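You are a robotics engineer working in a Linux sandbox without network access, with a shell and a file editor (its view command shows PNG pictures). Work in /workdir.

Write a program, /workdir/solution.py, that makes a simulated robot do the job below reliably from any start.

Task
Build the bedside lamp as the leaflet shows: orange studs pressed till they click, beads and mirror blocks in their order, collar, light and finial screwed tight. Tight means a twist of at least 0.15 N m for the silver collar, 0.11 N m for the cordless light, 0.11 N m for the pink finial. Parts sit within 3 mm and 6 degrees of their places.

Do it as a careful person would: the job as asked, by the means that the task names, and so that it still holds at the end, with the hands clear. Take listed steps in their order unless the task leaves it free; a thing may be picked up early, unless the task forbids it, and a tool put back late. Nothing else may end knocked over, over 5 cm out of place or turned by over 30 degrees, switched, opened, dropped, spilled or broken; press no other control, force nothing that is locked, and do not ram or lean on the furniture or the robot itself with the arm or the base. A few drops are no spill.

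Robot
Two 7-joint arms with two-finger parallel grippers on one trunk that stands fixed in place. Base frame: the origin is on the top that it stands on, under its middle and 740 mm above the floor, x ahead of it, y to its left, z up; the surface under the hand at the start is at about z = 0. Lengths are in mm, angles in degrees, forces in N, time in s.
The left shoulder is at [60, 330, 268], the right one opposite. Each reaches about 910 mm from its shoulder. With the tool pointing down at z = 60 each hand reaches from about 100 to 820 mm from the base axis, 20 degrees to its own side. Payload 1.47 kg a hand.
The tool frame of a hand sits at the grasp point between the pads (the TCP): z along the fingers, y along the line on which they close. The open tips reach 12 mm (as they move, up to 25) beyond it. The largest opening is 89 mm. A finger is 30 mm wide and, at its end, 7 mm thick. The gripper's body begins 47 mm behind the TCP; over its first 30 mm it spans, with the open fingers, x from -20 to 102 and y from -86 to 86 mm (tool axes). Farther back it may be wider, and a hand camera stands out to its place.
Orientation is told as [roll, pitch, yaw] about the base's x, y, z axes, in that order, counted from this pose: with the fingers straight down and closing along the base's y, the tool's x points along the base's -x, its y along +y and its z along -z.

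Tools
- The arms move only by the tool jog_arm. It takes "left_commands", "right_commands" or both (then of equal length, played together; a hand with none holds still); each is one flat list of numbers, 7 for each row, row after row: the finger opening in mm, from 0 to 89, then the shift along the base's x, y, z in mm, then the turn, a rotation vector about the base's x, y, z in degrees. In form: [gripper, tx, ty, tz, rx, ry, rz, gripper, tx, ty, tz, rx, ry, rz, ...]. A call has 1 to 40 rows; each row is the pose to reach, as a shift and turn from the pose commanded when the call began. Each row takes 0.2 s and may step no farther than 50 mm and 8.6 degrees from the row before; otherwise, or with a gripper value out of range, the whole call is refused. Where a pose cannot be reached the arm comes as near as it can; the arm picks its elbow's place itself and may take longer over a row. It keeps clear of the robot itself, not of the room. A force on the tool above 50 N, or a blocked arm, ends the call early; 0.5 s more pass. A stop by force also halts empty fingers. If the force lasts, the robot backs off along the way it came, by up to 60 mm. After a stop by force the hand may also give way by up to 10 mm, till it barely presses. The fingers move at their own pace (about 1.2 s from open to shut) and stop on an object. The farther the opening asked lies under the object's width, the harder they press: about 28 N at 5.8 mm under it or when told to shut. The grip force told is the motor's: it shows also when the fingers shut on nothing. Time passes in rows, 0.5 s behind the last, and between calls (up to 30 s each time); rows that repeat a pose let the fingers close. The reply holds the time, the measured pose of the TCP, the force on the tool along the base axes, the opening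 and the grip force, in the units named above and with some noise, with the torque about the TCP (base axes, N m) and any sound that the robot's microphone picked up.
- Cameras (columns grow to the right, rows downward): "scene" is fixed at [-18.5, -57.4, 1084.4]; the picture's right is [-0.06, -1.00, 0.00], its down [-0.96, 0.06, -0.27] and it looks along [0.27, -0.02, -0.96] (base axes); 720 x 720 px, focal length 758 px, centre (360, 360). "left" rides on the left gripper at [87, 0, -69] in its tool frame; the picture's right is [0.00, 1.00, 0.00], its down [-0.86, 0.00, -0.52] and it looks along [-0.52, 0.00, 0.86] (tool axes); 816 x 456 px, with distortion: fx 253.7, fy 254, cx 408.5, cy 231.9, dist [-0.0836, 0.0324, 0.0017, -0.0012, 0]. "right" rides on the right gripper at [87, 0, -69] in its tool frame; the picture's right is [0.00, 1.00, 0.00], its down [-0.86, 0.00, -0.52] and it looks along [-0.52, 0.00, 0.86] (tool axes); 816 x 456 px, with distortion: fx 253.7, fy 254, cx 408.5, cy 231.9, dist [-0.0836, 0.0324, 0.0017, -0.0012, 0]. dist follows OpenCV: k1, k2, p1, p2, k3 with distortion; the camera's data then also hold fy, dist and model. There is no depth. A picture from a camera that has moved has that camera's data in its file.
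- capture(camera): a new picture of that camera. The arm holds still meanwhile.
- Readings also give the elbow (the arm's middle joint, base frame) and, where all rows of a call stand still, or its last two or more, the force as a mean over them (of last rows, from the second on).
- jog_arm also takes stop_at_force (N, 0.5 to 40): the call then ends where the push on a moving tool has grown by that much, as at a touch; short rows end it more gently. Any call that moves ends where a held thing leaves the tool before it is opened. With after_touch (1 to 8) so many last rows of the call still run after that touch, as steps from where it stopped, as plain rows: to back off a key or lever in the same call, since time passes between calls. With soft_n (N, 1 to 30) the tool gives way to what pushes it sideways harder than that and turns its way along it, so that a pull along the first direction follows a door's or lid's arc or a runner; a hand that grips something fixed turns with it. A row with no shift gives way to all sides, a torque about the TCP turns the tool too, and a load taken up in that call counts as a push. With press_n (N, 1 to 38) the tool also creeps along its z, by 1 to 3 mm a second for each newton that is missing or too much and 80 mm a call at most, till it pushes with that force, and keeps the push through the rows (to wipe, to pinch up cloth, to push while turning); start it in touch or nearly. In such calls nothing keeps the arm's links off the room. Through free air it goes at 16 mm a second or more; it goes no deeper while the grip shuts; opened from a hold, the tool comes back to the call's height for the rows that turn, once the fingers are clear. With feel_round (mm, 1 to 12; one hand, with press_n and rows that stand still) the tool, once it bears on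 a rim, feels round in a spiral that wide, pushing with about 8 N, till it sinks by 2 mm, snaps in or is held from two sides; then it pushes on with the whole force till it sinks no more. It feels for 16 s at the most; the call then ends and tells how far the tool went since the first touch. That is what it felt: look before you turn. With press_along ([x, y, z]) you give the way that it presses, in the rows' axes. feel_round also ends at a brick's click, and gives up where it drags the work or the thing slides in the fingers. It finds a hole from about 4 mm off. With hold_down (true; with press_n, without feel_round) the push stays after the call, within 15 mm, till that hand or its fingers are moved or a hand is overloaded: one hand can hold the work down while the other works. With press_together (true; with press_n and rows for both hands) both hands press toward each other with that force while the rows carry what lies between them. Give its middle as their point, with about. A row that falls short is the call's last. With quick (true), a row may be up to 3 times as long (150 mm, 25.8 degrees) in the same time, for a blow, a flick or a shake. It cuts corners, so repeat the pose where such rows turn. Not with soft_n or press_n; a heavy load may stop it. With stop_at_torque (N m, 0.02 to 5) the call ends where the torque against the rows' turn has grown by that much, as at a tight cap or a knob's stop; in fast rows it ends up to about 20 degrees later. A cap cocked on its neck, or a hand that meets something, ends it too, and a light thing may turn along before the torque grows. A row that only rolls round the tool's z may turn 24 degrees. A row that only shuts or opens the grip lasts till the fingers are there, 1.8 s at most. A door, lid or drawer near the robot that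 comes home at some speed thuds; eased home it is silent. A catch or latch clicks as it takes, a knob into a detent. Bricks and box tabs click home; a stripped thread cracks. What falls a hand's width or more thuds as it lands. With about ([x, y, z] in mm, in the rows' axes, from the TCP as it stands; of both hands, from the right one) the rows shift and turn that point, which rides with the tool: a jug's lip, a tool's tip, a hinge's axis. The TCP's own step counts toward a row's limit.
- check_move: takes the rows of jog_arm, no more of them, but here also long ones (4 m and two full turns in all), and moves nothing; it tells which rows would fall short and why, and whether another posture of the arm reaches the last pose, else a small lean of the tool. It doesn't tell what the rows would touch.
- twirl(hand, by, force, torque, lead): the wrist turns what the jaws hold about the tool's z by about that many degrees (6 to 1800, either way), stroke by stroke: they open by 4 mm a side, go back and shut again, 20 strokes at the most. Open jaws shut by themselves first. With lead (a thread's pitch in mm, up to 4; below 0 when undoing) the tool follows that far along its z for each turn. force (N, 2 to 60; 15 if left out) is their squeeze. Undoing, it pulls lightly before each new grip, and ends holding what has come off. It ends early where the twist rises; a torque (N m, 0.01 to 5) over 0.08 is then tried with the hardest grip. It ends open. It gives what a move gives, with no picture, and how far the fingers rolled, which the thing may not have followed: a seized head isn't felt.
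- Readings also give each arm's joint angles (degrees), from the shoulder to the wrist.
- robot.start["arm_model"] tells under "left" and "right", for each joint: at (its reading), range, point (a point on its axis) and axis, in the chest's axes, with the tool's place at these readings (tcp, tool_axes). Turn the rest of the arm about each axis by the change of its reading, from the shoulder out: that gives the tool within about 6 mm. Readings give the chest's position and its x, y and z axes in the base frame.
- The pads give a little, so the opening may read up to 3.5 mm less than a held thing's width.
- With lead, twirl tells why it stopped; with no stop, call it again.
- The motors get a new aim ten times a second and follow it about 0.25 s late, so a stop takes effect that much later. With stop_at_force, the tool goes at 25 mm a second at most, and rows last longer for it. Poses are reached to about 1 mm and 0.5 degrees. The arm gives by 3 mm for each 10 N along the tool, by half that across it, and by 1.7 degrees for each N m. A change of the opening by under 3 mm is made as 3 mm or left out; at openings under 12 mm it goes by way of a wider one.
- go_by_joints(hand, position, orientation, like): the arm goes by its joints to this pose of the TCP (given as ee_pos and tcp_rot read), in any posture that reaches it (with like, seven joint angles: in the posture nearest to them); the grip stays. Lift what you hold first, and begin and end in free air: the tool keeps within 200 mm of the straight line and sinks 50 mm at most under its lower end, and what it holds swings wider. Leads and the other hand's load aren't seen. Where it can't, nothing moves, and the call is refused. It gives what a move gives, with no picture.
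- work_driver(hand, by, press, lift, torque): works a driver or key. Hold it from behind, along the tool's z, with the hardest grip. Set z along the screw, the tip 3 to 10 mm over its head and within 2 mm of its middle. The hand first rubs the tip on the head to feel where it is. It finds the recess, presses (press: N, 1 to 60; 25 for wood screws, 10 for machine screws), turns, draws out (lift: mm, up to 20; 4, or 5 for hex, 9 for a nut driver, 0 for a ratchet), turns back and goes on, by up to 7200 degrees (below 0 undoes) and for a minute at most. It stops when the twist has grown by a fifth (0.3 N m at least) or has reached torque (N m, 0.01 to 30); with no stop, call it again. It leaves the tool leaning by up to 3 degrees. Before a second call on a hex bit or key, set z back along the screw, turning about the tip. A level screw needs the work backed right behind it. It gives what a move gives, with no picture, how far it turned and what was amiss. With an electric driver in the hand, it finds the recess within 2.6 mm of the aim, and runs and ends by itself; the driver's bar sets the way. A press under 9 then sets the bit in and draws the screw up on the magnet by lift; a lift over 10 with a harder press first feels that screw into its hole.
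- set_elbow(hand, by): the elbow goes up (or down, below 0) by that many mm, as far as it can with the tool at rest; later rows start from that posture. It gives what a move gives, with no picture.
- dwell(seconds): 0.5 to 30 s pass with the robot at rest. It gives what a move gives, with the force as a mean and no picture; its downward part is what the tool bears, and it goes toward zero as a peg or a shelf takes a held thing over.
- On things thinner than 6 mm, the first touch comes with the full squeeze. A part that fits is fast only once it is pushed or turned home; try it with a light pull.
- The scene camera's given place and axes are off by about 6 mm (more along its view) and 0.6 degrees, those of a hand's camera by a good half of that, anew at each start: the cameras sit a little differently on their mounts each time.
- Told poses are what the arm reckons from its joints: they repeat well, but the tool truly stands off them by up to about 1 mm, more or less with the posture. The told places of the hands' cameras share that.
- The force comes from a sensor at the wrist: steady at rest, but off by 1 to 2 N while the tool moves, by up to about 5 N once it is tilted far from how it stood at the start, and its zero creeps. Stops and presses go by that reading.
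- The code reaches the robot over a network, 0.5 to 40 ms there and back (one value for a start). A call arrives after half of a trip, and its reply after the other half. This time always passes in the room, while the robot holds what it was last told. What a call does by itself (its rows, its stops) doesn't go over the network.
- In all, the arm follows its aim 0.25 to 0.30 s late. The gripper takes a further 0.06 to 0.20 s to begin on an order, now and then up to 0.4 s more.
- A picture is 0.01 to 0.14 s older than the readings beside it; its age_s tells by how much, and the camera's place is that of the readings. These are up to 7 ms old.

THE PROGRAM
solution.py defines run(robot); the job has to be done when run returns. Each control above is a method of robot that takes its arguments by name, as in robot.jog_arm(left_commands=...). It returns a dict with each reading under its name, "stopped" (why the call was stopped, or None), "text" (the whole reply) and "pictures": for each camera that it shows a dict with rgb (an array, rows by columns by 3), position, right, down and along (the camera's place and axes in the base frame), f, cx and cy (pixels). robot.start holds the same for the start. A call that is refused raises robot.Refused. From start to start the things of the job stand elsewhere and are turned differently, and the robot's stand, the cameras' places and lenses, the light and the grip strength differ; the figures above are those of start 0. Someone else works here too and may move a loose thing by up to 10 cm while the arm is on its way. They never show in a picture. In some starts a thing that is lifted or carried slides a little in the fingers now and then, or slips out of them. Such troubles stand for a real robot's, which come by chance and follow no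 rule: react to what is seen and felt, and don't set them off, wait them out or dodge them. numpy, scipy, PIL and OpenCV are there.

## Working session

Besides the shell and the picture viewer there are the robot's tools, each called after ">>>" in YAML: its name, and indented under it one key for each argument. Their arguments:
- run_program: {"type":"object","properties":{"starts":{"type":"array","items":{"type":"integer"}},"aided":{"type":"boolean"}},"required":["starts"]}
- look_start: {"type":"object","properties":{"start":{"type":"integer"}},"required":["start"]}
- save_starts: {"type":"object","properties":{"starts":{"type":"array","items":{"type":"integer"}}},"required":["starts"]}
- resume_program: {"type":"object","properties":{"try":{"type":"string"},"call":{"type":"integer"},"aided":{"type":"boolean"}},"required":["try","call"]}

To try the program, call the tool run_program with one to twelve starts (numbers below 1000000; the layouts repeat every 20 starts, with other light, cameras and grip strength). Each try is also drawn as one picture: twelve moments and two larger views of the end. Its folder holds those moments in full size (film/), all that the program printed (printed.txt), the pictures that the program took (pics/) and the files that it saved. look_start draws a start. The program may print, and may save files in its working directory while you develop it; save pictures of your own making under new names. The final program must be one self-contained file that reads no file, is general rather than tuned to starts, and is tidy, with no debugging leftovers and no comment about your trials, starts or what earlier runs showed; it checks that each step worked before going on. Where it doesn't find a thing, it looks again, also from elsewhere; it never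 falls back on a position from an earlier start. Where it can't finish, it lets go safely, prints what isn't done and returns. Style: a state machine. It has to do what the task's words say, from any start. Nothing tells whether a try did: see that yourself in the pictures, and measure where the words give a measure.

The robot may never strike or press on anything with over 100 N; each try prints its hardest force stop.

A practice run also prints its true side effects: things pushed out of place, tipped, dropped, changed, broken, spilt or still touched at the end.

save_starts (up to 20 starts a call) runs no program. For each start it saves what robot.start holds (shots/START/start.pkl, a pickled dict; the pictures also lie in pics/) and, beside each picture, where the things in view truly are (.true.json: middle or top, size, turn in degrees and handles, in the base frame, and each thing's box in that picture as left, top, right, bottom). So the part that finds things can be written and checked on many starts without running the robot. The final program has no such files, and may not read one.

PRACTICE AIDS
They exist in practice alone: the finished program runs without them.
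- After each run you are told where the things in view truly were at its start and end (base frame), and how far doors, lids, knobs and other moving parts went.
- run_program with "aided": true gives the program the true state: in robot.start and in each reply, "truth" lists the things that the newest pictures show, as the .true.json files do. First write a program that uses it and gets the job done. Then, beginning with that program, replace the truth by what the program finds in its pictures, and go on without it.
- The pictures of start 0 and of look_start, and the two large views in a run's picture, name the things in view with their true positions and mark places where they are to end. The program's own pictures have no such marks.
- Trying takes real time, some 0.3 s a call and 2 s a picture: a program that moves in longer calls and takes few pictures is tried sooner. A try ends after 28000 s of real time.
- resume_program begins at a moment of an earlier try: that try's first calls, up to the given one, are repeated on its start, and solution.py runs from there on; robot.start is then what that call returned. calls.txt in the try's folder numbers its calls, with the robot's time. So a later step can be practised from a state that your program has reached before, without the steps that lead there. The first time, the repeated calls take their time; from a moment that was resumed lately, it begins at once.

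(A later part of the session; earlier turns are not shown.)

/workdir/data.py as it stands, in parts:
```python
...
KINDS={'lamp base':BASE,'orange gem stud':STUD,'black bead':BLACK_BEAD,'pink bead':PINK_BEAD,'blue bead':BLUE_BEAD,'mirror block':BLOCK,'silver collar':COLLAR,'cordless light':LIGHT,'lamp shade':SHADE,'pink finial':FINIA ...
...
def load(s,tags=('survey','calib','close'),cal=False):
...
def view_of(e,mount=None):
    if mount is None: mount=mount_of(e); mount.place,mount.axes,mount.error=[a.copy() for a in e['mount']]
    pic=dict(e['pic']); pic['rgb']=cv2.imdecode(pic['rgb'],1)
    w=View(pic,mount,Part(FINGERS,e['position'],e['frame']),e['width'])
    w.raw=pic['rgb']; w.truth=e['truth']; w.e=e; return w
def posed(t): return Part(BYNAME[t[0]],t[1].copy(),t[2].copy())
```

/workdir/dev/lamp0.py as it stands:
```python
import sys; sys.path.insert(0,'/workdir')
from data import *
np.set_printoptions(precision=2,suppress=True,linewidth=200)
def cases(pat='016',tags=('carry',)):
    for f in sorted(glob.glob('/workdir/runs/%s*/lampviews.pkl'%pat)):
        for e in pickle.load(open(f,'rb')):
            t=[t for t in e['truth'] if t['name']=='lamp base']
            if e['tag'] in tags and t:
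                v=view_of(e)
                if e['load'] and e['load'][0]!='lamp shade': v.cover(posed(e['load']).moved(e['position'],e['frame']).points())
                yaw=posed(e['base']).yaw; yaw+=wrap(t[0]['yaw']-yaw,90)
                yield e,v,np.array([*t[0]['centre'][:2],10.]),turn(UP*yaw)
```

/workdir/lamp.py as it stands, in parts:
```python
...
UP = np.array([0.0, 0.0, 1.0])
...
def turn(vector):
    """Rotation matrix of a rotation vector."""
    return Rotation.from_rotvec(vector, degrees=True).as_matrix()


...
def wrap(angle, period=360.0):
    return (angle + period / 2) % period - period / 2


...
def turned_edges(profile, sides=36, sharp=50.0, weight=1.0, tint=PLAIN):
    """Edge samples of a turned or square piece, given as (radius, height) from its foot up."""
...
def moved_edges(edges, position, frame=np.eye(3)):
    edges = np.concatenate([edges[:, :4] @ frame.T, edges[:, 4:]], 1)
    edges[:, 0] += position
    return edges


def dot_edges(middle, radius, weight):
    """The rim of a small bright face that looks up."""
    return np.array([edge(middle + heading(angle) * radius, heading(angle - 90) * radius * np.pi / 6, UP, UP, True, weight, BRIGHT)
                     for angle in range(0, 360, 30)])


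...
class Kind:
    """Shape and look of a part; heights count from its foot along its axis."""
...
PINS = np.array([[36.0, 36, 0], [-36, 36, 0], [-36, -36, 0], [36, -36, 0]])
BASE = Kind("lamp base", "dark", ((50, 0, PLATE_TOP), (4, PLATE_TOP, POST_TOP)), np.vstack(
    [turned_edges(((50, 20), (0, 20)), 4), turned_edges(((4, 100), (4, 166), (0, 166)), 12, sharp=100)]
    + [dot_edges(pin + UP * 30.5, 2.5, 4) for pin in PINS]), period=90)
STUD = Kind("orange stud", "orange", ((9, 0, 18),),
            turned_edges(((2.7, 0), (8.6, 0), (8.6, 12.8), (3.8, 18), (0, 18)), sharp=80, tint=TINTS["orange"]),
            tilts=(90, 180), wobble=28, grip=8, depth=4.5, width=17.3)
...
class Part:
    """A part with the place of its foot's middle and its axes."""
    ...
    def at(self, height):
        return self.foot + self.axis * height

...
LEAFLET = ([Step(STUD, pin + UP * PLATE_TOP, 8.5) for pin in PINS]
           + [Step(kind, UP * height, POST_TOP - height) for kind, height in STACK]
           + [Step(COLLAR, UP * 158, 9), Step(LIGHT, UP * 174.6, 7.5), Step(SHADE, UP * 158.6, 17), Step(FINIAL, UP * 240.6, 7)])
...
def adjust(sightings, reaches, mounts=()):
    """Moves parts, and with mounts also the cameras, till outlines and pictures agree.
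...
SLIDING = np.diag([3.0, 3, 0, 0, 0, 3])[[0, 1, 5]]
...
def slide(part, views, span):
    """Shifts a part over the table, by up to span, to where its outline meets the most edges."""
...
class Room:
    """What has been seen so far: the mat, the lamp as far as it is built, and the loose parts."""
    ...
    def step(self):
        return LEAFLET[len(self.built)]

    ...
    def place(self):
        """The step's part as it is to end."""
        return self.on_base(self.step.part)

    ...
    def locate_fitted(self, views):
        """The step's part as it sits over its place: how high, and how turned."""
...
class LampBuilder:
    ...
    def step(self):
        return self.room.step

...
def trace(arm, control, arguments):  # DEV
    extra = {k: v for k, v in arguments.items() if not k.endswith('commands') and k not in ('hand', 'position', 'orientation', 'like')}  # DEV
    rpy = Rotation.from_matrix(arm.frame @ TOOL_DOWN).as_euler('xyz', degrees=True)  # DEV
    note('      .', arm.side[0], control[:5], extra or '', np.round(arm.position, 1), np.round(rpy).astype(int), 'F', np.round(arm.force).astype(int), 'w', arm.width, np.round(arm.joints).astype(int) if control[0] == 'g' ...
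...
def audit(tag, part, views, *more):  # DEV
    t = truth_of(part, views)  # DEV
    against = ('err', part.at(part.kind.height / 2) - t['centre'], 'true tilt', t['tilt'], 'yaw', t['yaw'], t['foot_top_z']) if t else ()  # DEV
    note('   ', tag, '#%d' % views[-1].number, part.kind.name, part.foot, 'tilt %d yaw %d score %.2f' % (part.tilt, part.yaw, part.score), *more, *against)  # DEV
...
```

View /workdir/pics/m.png

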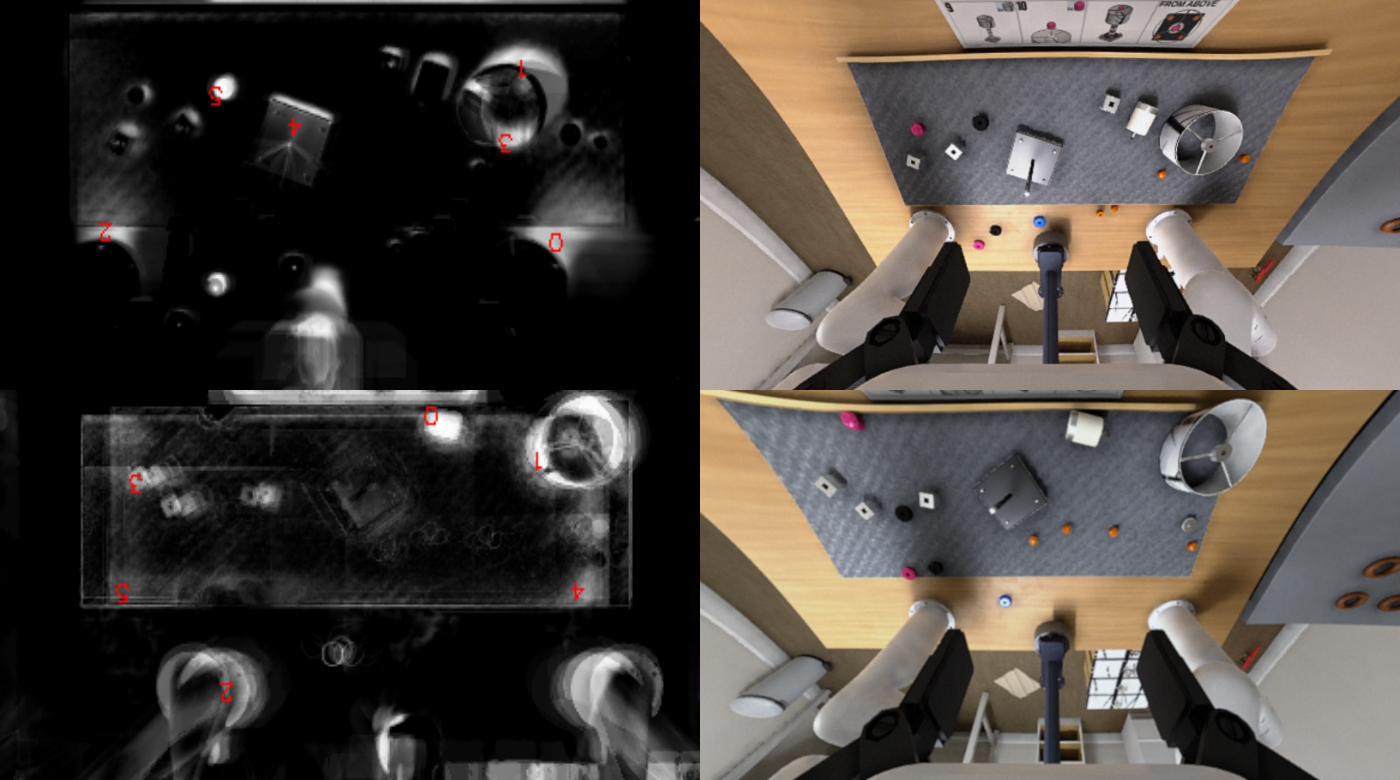

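```bash
cd /workdir; awk '/STATE carry 11 /{f=1} f' runs/016_start34/trace.txt | sed -E "s/ +/ /g; s/row [0-9]+ \(.* hand\): //; s/; the commanded.*//; s/cordless |silver |lamp base //; s/true tilt/T/" | cut -c1-190 | head -105
```

```text
STATE carry 11 sb 0 t 2928 771
 . r go_by [423.8 100.5 235.4] [ 0 0 -129] F [0 0 0] w 26.9 [49 18 0 92 0 70 -1] 
 in hand #113 collar score 0.33 -> 0.36 seen [-0.2 -0.1] true [ 1. 0.5 -0.2] tilt (0, 0)
 lamp #113 [422.6 98.5 10. ] tilt 0 yaw 65 score 0.42 [-0.8 -0.9 0. ] err [-1.4 -0.5 0.5] T 0 yaw 156.0 [10.0, 177.0]
 . r jog_a {'stop_at_force': 8} [423.1 98.8 213.4] [ 0 0 -129] F [0 0 0] w 26.9 
STATE start_thread 11 sb 0 t 2941 775
 . r jog_a {'stop_at_force': 5} [423.5 99.2 199.9] [ 0 0 -129] F [0 0 0] w 26.9 the force on the tool changed by as much as was asked
 left 3.3
 . r jog_a {'stop_at_force': 10} [423.8 99.9 205. ] [ 0 0 -129] F [0 0 0] w 26.9 
 . r jog_a [423.8 99.7 204.9] [ 0 0 -129] F [0 0 0] w 26.9 
 pull 0.0 rose 5.0
 . r jog_a {'stop_at_force': 5} [424. 99.7 204. ] [ 0 0 -129] F [0 0 0] w 26.9 the force on the tool changed by as much as was asked
STATE screw 11 sb 0 t 2985 782
 . r jog_a [423.9 99.8 204.9] [ 0 0 -129] F [0 0 0] w 41.3 
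 . r jog_a {'stop_at_force': 8} [422.1 98.9 204.7] [ 0 0 -129] F [0 0 0] w 41.3 
 . r twirl {'by': 720, 'force': 25, 'torque': 0.21, 'lead': np.float64(1.25)} [423.3 98.8 202.3] [ 0 0 -129] F [0 0 0] w 41.3 
 rolled 720.0 6
 . r twirl {'by': 720, 'force': 25, 'torque': 0.21, 'lead': np.float64(1.25)} [423.1 98. 201. ] [ 0 0 -87] F [0 0 0] w 40.8 the twist at the wrist rose to the torque asked for 
 rolled 367.0 5
 . r jog_a [423.1 98. 201. ] [ 0 0 -87] F [0 0 0] w 40.8 
STATE check 11 sb 0 t 3486 875
 . r jog_a [423. 98.3 247.7] [ 0 1 -87] F [0 0 0] w 40.8 
 lamp #114 [423.2 97.7 10. ] tilt 0 yaw 69 score 0.41 [ 0.6 -0.8 -0. ] err [ 0.2 -0.3 0.5] T 0 yaw 159.0 [10.0, 177.0]
 . r go_by [ 484.7 -311.3 351.7] [ 4 -4 -144] F [0 0 0] w 40.8 [ -9 -10 13 107 -4 84 -32] 
 . r go_by [ 251.1 -519.5 400.5] [ 0 0 160] F [0 0 0] w 40.8 [-46 -38 0 121 0 97 -25] 
 . l go_by [422.5 97.8 277. ] [ 0 0 140] F [1 0 0] w 45.6 [ 33 -9 0 118 0 70 -7] 
 . l jog_a [422.8 99.4 278.1] [ 0 0 140] F [1 0 0] w 88.3 
 check #115 collar [423.2 97.7 166.6] tilt 0 yaw 69 score 0.37 high -1.4 askew 0.0 err [ 0.2 -0.3 -1.4] T 0 yaw 140.0 [168.0, 192.0]
STATE choose 12 sb 0 t 3505 884
STATE examine 12 sb 0 t 3505 884
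 . l go_by [483.7 -20.4 246.8] [ 0 0 140] F [1 1 0] w 88.3 [37 15 4 95 -1 70 0] 
 . l jog_a [483.8 -19.5 160.8] [ 0 0 140] F [1 1 0] w 88.3 
 . l jog_a [483.7 -20.6 247.9] [ 0 0 140] F [1 0 0] w 88.3 
 . l go_by [483.8 -20.3 247.3] [0 0 0] F [1 0 0] w 88.3 [ 35 15 5 95 -1 70 -139] 
 . l jog_a [483.4 -19.5 130.4] [0 0 0] F [0 0 0] w 88.3 
 examine #117 light [475.9 7.1 30.9] tilt 90 yaw 117 score 0.48 [(90, 179), (90, 177), (90, 73), (0, -75)] err [0.4 0.6 1.9] T 90 yaw -179.0 [2.0, 57.0]
STATE pick 12 sb 0 t 3523 893
 . l jog_a [483.1 -19.8 247.6] [0 0 0] F [1 0 0] w 88.3 
 . l go_by [477.1 -34.3 249.9] [ 0 -10 91] F [0 0 0] w 88.3 [ 45 22 -1 84 -7 81 -44] 
 grip [-0. -0. 8.9] [ 1. -0. -0.2] opening 53.5 cost 16.8
 . l jog_a [475.8 -34.5 84.4] [ 0 -10 91] F [1 0 0] w 53.5 
 hover #118 light [476.1 6.5 30.9] tilt 90 yaw 117 score 0.43 [ 0.2 -0.7 0. ] err [ 0.6 -0. 1.9] T 90 yaw -179.0 [2.0, 57.0]
 . l jog_a {'stop_at_force': 10} [476.6 -35.3 40.5] [ 0 -10 91] F [0 0 1] w 53.5 
 . l jog_a [478.8 -34.9 42.2] [ 0 -10 91] F [2 0 3] w 38.4 
 . l jog_a [476.4 -35.2 251.9] [ 0 -10 91] F [ 0 0 -1] w 38.4 
STATE set_down 12 sb 0 t 3552 908
 . l go_by [329.6 230.2 391.8] [ 0 0 -180] F [ 0 0 -1] w 38.4 [ 20 -35 0 121 0 94 20] 
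 . l go_by [441. 449.8 264.1] [ 1 80 91] F [4 0 0] w 38.4 [ -50 24 4 104 49 116 -141] 
 . l jog_a [441.3 448.4 81.8] [-2 80 89] F [3 0 0] w 38.4 
 in hand #119 light score 0.43 -> 0.35 seen [0.4 0.2] true [0.5 0.4 2.1] tilt (0, 1)
 . l jog_a {'stop_at_force': 4} [440.5 449.6 55.8] [ 2 80 92] F [4 1 0] w 38.4 
 . l jog_a [440.5 449.6 55.9] [ 0 80 91] F [3 1 1] w 53.5 
 set down [441. 438. 37.] tilt 0
 . l jog_a [440.3 450. 263.1] [ 1 80 91] F [3 1 0] w 53.5 
STATE choose 12 sb 0 t 3608 930
STATE examine 12 sb 0 t 3608 930
 . l go_by [440.1 438.6 306.6] [ 0 0 -160] F [1 0 0] w 53.5 [-16 -16 0 120 0 76 4] 
 . l go_by [440.8 438.4 247.3] [ 0 0 -160] F [1 0 0] w 53.5 [-16 -15 0 129 0 66 4] 
 . l jog_a [440.2 438. 166.6] [ 0 0 -160] F [0 0 0] w 88.8 
 . l jog_a [440.4 438.3 247.2] [ 0 0 -160] F [1 0 0] w 88.8 
 . l go_by [440.9 438.8 246.9] [ 0 0 60] F [1 0 0] w 88.8 [ -14 -15 -2 129 0 66 -136] 
 . l jog_a [440. 438.1 136.9] [ 0 0 60] F [1 0 0] w 88.8 
 examine #121 light [440.9 436.7 10. ] tilt 0 yaw 1 score 0.49 [(0, 227), (90, -71), (90, -72), (90, -73)] err [-0.1 0.7 -0.5] T 0 yaw 113.0 [10.0, 83.0]
STATE pick 12 sb 0 t 3628 942
 . l jog_a [439.8 438.4 248.1] [ 0 0 60] F [0 0 0] w 88.8 
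 . l go_by [440.6 436.8 246.8] [ 0 0 -165] F [0 0 0] w 88.8 [-15 -15 -1 129 0 66 -1] 
 grip [ 0. 0. 13.9] [ 0. 0. -1.] opening 53.5 cost 1.3
 . l jog_a [441.4 436.9 109.4] [ 0 0 -165] F [1 0 0] w 53.5 
 hover #122 light [441.3 436.7 10. ] tilt 0 yaw 1 score 0.51 [ 0.4 -0. 0. ] err [ 0.3 0.7 -0.5] T 0 yaw 113.0 [10.0, 83.0]
 . l jog_a {'stop_at_force': 10} [441.2 436.9 63.7] [ 0 0 -165] F [1 0 0] w 53.5 
 . l jog_a [441.3 436.9 63.9] [ 0 0 -165] F [1 0 0] w 41.3 
 in hand #123 light score 0.51 -> 0.38 seen [0.1 0.1] true [-0.2 -0.1 -0.5] tilt (0, 0)
 . l jog_a [441. 436.2 275.6] [ 0 0 -165] F [ 0 0 -1] w 41.3 
STATE carry 12 sb 0 t 3659 957
 . l go_by [423.7 97.7 276.3] [ 0 0 149] F [ 1 0 -1] w 41.3 [ 31 -9 1 118 0 70 1] 
 in hand #124 light score 0.38 -> 0.22 seen [ 0.3 -0.1] true [-0.7 -0. -0.1] tilt (0, 0)
 lamp #124 [426.7 97.3 10. ] tilt 0 yaw 69 score 0.29 [ 3.5 -0.3 0. ] err [ 3.7 -0.7 0.5] T 0 yaw 159.0 [10.0, 177.0]
 . l jog_a {'stop_at_force': 8} [426.7 97.8 253.9] [ 0 0 149] F [ 1 0 -1] w 41.3 
STATE start_thread 12 sb 0 t 3669 961
 . l jog_a {'stop_at_force': 5} [427.2 97.7 245.7] [ 0 0 149] F [1 1 0] w 41.3 the force on the tool changed by as much as was asked
 left 7.2
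 . l jog_a {'stop_at_force': 10} [427.1 97.9 251.1] [ 0 0 149] F [ 0 1 -1] w 41.3 
 . l jog_a [427. 97.9 250.9] [ 0 0 149] F [ 0 1 -1] w 41.3 
 pull 0.3 rose 5.2
 . l jog_a {'press_n': 8, 'feel_round': 3} [423.9 98.5 242.5] [ 0 1 148] F [ 4 -1 8] w 41.3 [' [-3.5, 1.0, -3.2]']
 left 4.0
 . l jog_a {'stop_at_force': 10} [422.5 99.1 242.8] [ 0 1 148] F [ 5 -2 0] w 41.3 
 . l jog_a [422.4 99.1 242.8] [ 0 1 148] F [ 5 -2 0] w 41.3 
 pull -0.6 rose 0.3
 . l jog_a {'stop_at_force': 5} [423.9 98.3 242.4] [ 0 1 148] F [ 3 -2 2] w 41.3 the force on the tool changed by as much as was asked
STATE screw 12 sb 0 t 3821 988
 . l jog_a [421.9 99.4 240.7] [ 0 0 148] F [1 0 0] w 53.3 
 . l jog_a {'stop_at_force': 8} [426.9 97.5 240.8] [ 0 0 148] F [1 0 0] w 53.3 
 . l twirl {'by': 720, 'force': 25, 'torque': 0.16, 'lead': np.float64(1.25)} [423.3 98.5 239.1] [ -1 1 148] F [ 1 0 -1] w 61.2 
 rolled 720.0 6
 . l twirl {'by': 720, 'force': 25, 'torque': 0.16, 'lead': np.float64(1.25)} [423.9 98.4 237.7] [ 0 1 152] F [1 0 0] w 61.2 the twist at the wrist rose to the torque asked for 
 rolled 343.0 5
 . l jog_a [423.9 98.4 237.7] [ 0 1 152] F [1 0 0] w 53.3 
STATE check 12 sb 0 t 4220 1084
 . l jog_a [423.9 98.5 313.6] [ 0 1 152] F [0 1 0] w 53.3 
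 lamp #125 [427.3 97. 10. ] tilt 0 yaw 69 score 0.25 [ 0.6 -0.3 0. ] err [ 3.3 -1. 0.5] T 0 yaw 160.0 [10.0, 177.0]
 . l go_by [426.7 97.7 333.4] [ 0 0 40] F [0 0 0] w 53.3 [ 32 -9 0 109 0 80 -108] 
 . l jog_a [426.6 97.5 333.4] [ 0 0 40] F [ 0 0 -1] w 88.8 
 check #126 light [427.3 97. 189.6] tilt 0 yaw 68 score 0.26 high 5.0 askew 0.0 err [ 3.3 -1. 5.1] T 0 yaw 68.0 [185.0, 258.0]
 . l go_by [427.1 97.5 333. ] [ 0 0 -80] F [0 0 0] w 88.8 [ 33 -9 0 109 0 80 132] 
```

```bash
cd /workdir; python3 - <<'E'
import re,glob,numpy as np,collections
np.set_printoptions(precision=2,suppress=True,linewidth=200)
D=collections.defaultdict(list)
for f in sorted(glob.glob('runs/01[56]*/trace.txt')):
    for l in open(f):
        if 'slipped' in l or 'slid in' in l: print(f,l.strip())
        m=re.match(r'\s+in hand #(\d+) (.*?) score ([\d.]+) -> ([\d.]+) seen \[(.*?)\] true \[(.*?)\] tilt \((\d+), (\d+)',l)
        if not m: continue
        s=np.array(m[5].split(),float); t=np.array(m[6].split(),float)
        D[m[2]].append((float(m[4]),float(m[4])/float(m[3]),*s,*t))
        if np.abs(t).max()>2.3 or abs(int(m[7])-int(m[8]))>3 or np.abs(s).max()>2: print(f[5:16],l.strip()[:120])
for k,A in D.items():
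    A=np.array(A); print(k,len(A),'score',np.percentile(A[:,0],[0,50]),'ratio',A[:,1].min().round(2),'seen',A[:,2:4].mean(0),A[:,2:4].std(0),'true',A[:,4:].mean(0),A[:,4:].std(0))
E
grep -h thud runs/016*/trace.txt | cut -c1-150 | head
```

```text
016_start27 in hand #55 orange stud score 0.45 -> 0.58 seen [-2.1  0.5] true [ 0.6  0.2 -2.1] tilt (0, 0)
016_start27 in hand #125 mirror block score 0.70 -> 0.67 seen [ 2.5 -0.1] true [ 1.6 -0.1  1.2] tilt (0, 0)
016_start27 in hand #242 cordless light score 0.41 -> 0.50 seen [-1.  -0.1] true [-1.1 -0.6  2.1] tilt (4, 0)Traceback (most recent call last):
  File "<stdin>", line 10, in <module>
ZeroDivisionError: float division by zero
```

```bash
cd /workdir; python3 - <<'E'
import re,glob,numpy as np,collections
np.set_printoptions(precision=2,suppress=True,linewidth=200)
D=collections.defaultdict(list)
for f in sorted(glob.glob('runs/01[56]*/trace.txt')):
    for l in open(f):
        if 'slipped' in l or 'slid in' in l: print(f,l.strip())
        m=re.match(r'\s+in hand #(\d+) (.*?) score ([\d.]+) -> ([\d.]+) seen \[(.*?)\] true \[(.*?)\] tilt \((\d+), (\d+)',l)
        if not m: continue
        s=np.array(m[5].split(),float); t=np.array(m[6].split(),float)
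        D[m[2]].append((float(m[4]),float(m[4])/(float(m[3])+1e-3),*s,*t))
        if np.abs(t).max()>2.3 or abs(int(m[7])-int(m[8]))>3 or np.abs(s).max()>2: print(f[5:16],l.strip()[:120])
for k,A in D.items():
    A=np.array(A); print(k,len(A),'score',np.percentile(A[:,0],[0,50]),'ratio',A[:,1].min().round(2),'seen',A[:,2:4].mean(0),A[:,2:4].std(0),'true',A[:,4:].mean(0),A[:,4:].std(0))
E
grep -h thud runs/016*/trace.txt | cut -c1-150 | head -5; grep -il "slid\|slip" runs/01[56]*/*.txt
```

```text
016_start27 in hand #55 orange stud score 0.45 -> 0.58 seen [-2.1  0.5] true [ 0.6  0.2 -2.1] tilt (0, 0)
016_start27 in hand #125 mirror block score 0.70 -> 0.67 seen [ 2.5 -0.1] true [ 1.6 -0.1  1.2] tilt (0, 0)
016_start27 in hand #242 cordless light score 0.41 -> 0.50 seen [-1.  -0.1] true [-1.1 -0.6  2.1] tilt (4, 0)
016_start38 in hand #73 orange stud score 0.50 -> 0.77 seen [-2.3  0.4] true [-0.   0.1 -0.9] tilt (3, 0)
016_start38 in hand #101 orange stud score 0.40 -> 0.67 seen [-1.4 -0.8] true [-1.4  1.3 -0.9] tilt (20, 25)
orange stud 146 score [0.   0.65] ratio 0.0 seen [-0.29  0.04] [0.65 0.36] true [ 0.37 -0.03  0.03] [0.56 0.46 0.39]
black bead 18 score [0.36 0.51] ratio 0.62 seen [-0.23  0.01] [0.32 0.22] true [-0.    0.04 -0.36] [0.39 0.4  0.25]
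mirror block 34 score [0.5  0.64] ratio 0.85 seen [-0.29  0.01] [0.63 0.13] true [ 0.69 -0.03  0.01] [0.56 0.42 0.31]
pink bead 14 score [0.54 0.63] ratio 0.79 seen [-0.12 -0.02] [0.46 0.1 ] true [ 0.03 -0.05 -0.28] [0.59 0.27 0.28]
cordless light 5 score [0.22 0.38] ratio 0.58 seen [-0.02  0.04] [0.5  0.12] true [-0.36 -0.08  0.64] [0.54 0.32 1.2 ]
blue bead 8 score [0.51 0.58] ratio 0.8 seen [-0.25  0.01] [0.46 0.11] true [ 0.19 -0.16 -0.25] [0.26 0.32 0.3 ]
pink finial 1 score [0.67 0.67] ratio 1.03 seen [-0.5 -0.1] [0. 0.] true [0.8 0.4 0.4] [0. 0. 0.]
silver collar 2 score [0.33 0.34] ratio 0.94 seen [-0.7  -0.05] [0.5  0.05] true [ 0.3   0.35 -0.1 ] [0.7  0.15 0.1 ]
runs/016_start20/trace.txt
runs/016_start22/trace.txt
runs/016_start27/trace.txt
runs/016_start30/trace.txt
runs/016_start31/trace.txt
runs/016_start32/trace.txt
runs/016_start34/trace.txt
runs/016_start38/trace.txt
```

```bash
cd /workdir; export OMP_NUM_THREADS=1 OPENBLAS_NUM_THREADS=1; cat > dev/chk0.py <<'E'
import sys; sys.path.insert(0,'/workdir/dev')
from lamp0 import *
NAME={v:k for k,v in KINDS.items()}
def groups(pat='016'):
    for f in sorted(glob.glob('/workdir/runs/%s*/lampviews.pkl'%pat)):
        E=pickle.load(open(f,'rb'))
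        for i,e in enumerate(E):
            if e['tag']=='check':
                g=[e]
                for x in E[i+1:i+3]:
                    if x['tag']=='look_from' and x['n']==g[-1]['n']+1 and x['built']==e['built']: g.append(x)
                    else: break
                yield g
def model(n,covered=0):
    E=[turned_edges(((50,20),(0,20)),4,weight=.6)]+[turned_edges(((4,140),(4,166),(0,166)),12,sharp=100)]*(n<11)
    E+=[dot_edges(pin+UP*30.5,2.4,4) for pin in PINS[n+covered:]]+[moved_edges(s.kind.edges,s.place) for s in LEAFLET[:min(n,4)]]
    return Kind('lamp','dark',BASE.blocks,np.vstack(E))
if __name__=='__main__':
  for g in groups():
    e=g[0]; n=e['built']; step=LEAFLET[n]
    if step.kind is STUD or n>12: continue
    V=[view_of(x) for x in g]; t=[t for t in V[0].truth if t['name']=='lamp base'][0]
    yaw=posed(e['base']).yaw; yaw+=wrap(t['yaw']-yaw,90)
    p=Part(model(n),np.array([*t['centre'][:2],10.]),turn(UP*yaw)); adjust([(slide(p,V[:1],6.0),V[:1],SLIDING)],(3,2,2))
    room=Room(); room.base=Part(BASE,p.foot,p.frame); room.built=[s.part for s in LEAFLET[:n]]
    T=[u for v in V for u in v.truth if u['name']==NAME[step.kind] and np.linalg.norm(u['centre']-room.place.at(step.kind.height/2))<8]
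    out=[]
    for W in [V[:1]]+[V[:k] for k in range(2,len(V)+1)]:
        q=room.locate_fitted(W); out.append('%.2f h%.1f'%(q.score,q.foot[2]-room.place.foot[2])+(' yawerr %.1f'%wrap(q.yaw-T[0]['yaw'],90) if T and step.kind.square else ''))
    print(e['run'][-2:],e['n'],n,step.kind.name[-6:],('askew %d'%wrap(T[0]['yaw']-t['yaw'],90) if step.kind.square else '') if T else 'ABSENT',' | '.join(out))
E
python3 dev/chk0.py
```

```text
20 68 4 k bead  0.73 h1.0 | 0.49 h0.8 | 0.48 h0.1
20 76 5  block askew -3 0.43 h-1.1 yawerr 1.7 | 0.46 h0.7 yawerr -0.6
20 79 5  block askew 0 0.57 h-0.7 yawerr -0.4 | 0.46 h0.9 yawerr 3.4
20 86 6 k bead  0.32 h4.0 | 0.38 h-0.1 | 0.41 h0.1
20 94 7  block askew 1 0.50 h0.2 yawerr 0.7 | 0.51 h0.7 yawerr -0.6
22 61 4 k bead  0.35 h-0.6
22 67 5  block askew -8 0.51 h0.3 yawerr -0.6 | 0.38 h0.5 yawerr 0.9
22 70 5  block askew 0 0.38 h-0.9 yawerr -2.0 | 0.28 h0.2 yawerr -6.8
27 118 4 k bead  0.73 h0.6 | 0.50 h0.1 | 0.47 h0.1
27 126 5  block askew 11 0.59 h0.4 yawerr -0.4 | 0.47 h-0.1 yawerr -0.1
27 129 5  block askew -1 0.54 h-1.2 yawerr -0.4 | 0.44 h-1.1 yawerr -0.1
27 146 6 k bead  0.28 h4.8 | 0.38 h0.1 | 0.42 h-0.1
27 154 7  block askew 7 0.57 h-0.9 yawerr 0.6 | 0.47 h-0.5 yawerr 0.9
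27 157 7  block askew 3 0.40 h-0.9 yawerr -4.2 | 0.36 h-0.8 yawerr -2.2 | 0.34 h-0.5 yawerr 0.1
27 185 7  block askew -8 0.33 h1.5 yawerr 4.7 | 0.34 h1.9 yawerr 1.4
27 188 7  block askew 0 0.26 h-0.7 yawerr -0.4 | 0.23 h-1.0 yawerr -0.5 | 0.23 h-1.0 yawerr -1.0
30 123 4 k bead  0.79 h-1.0 | 0.60 h0.2 | 0.57 h0.0
30 131 5  block askew 7 0.44 h-0.8 yawerr -0.4 | 0.40 h0.2 yawerr -0.7
30 134 5  block askew 0 0.54 h-1.3 yawerr 0.8 | 0.52 h0.4 yawerr -1.6
30 148 6 k bead  0.42 h-0.6
30 154 7  block askew -1 0.35 h1.7 yawerr 7.2 | 0.42 h0.3 yawerr -9.5
30 157 7  block askew 0 0.52 h-0.5 yawerr -0.2 | 0.43 h-0.2 yawerr 0.0
30 168 8 e bead  0.34 h-1.4
30 174 9  block askew -1 0.34 h-0.4 yawerr 5.6 | 0.47 h0.5 yawerr 1.8
31 84 4 k bead  0.83 h-0.3 | 0.63 h0.1 | 0.57 h0.3
31 92 5  block askew 9 0.49 h-0.5 yawerr -1.5 | 0.47 h0.7 yawerr -3.4
31 95 5  block askew 0 0.43 h-1.6 yawerr -5.0 | 0.37 h-0.9 yawerr -5.2
32 100 4 k bead  0.55 h-1.4
32 106 5  block askew 1 0.51 h-0.3 yawerr 0.2 | 0.43 h0.8 yawerr -4.3
32 109 5  block askew -1 0.37 h-1.7 yawerr -4.5 | 0.32 h1.3 yawerr 9.1
32 116 6 k bead  0.40 h4.8 | 0.41 h-0.0 | 0.42 h0.1
32 124 7  block askew 1 0.52 h-1.0 yawerr -4.0 | 0.43 h-0.1 yawerr -4.5
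32 127 7  block askew -1 0.37 h-1.4 yawerr 3.9 | 0.32 h-1.5 yawerr -6.7 | 0.27 h-1.0 yawerr 2.2
32 171 7  block askew 3 0.26 h5.2 yawerr 7.4 | 0.24 h1.7 yawerr -7.9 | 0.25 h-0.3 yawerr -8.3
32 179 8 e bead ABSENT 0.06 h-0.6 | 0.04 h-0.3 | 0.04 h4.8
34 51 4 k bead  0.63 h-1.2
34 57 5  block askew 3 0.49 h-0.5 yawerr 0.5 | 0.40 h0.4 yawerr 0.3
34 64 6 k bead  0.29 h5.5 | 0.28 h0.5 | 0.31 h0.4
34 72 7  block askew 6 0.56 h-1.6 yawerr -0.5 | 0.40 h-0.4 yawerr 3.3
34 75 7  block askew 0 0.41 h-1.4 yawerr 5.1 | 0.31 h-0.7 yawerr 2.4
34 78 7  block askew -2 0.37 h-0.5 yawerr -5.4 | 0.27 h-0.4 yawerr 6.2
34 81 7  block askew -1 0.32 h-0.2 yawerr 2.1 | 0.30 h0.4 yawerr 5.2
34 84 7  block askew 0 0.51 h-1.1 yawerr -0.1 | 0.36 h-1.0 yawerr -0.5
34 95 8 e bead  0.56 h1.5
34 101 9  block askew 0 0.47 h0.1 yawerr 0.1 | 0.38 h-0.0 yawerr 0.5
34 108 10 k bead  0.35 h0.0
34 114 11 collar  0.47 h-2.3 | 0.36 h-1.9
34 125 12  light  0.42 h-0.5 | 0.45 h-0.9 | 0.48 h-0.5
38 115 4 k bead  0.80 h-2.0
38 121 5  block askew -2 0.60 h0.1 yawerr -0.9 | 0.50 h1.2 yawerr -1.1
38 128 6 k bead  0.56 h-2.4 | 0.46 h0.6 | 0.38 h0.6
```

```bash
cd /workdir; wc -l src/*.py
```

```text
  110 src/a_geometry.py
  136 src/b_robot.py
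  194 src/c_kit.py
  220 src/d_vision.py
  181 src/e_room.py
  236 src/f_arm.py
  127 src/g_plans.py
  469 src/h_builder.py
   29 src/z_dev.py
 1702 total
```

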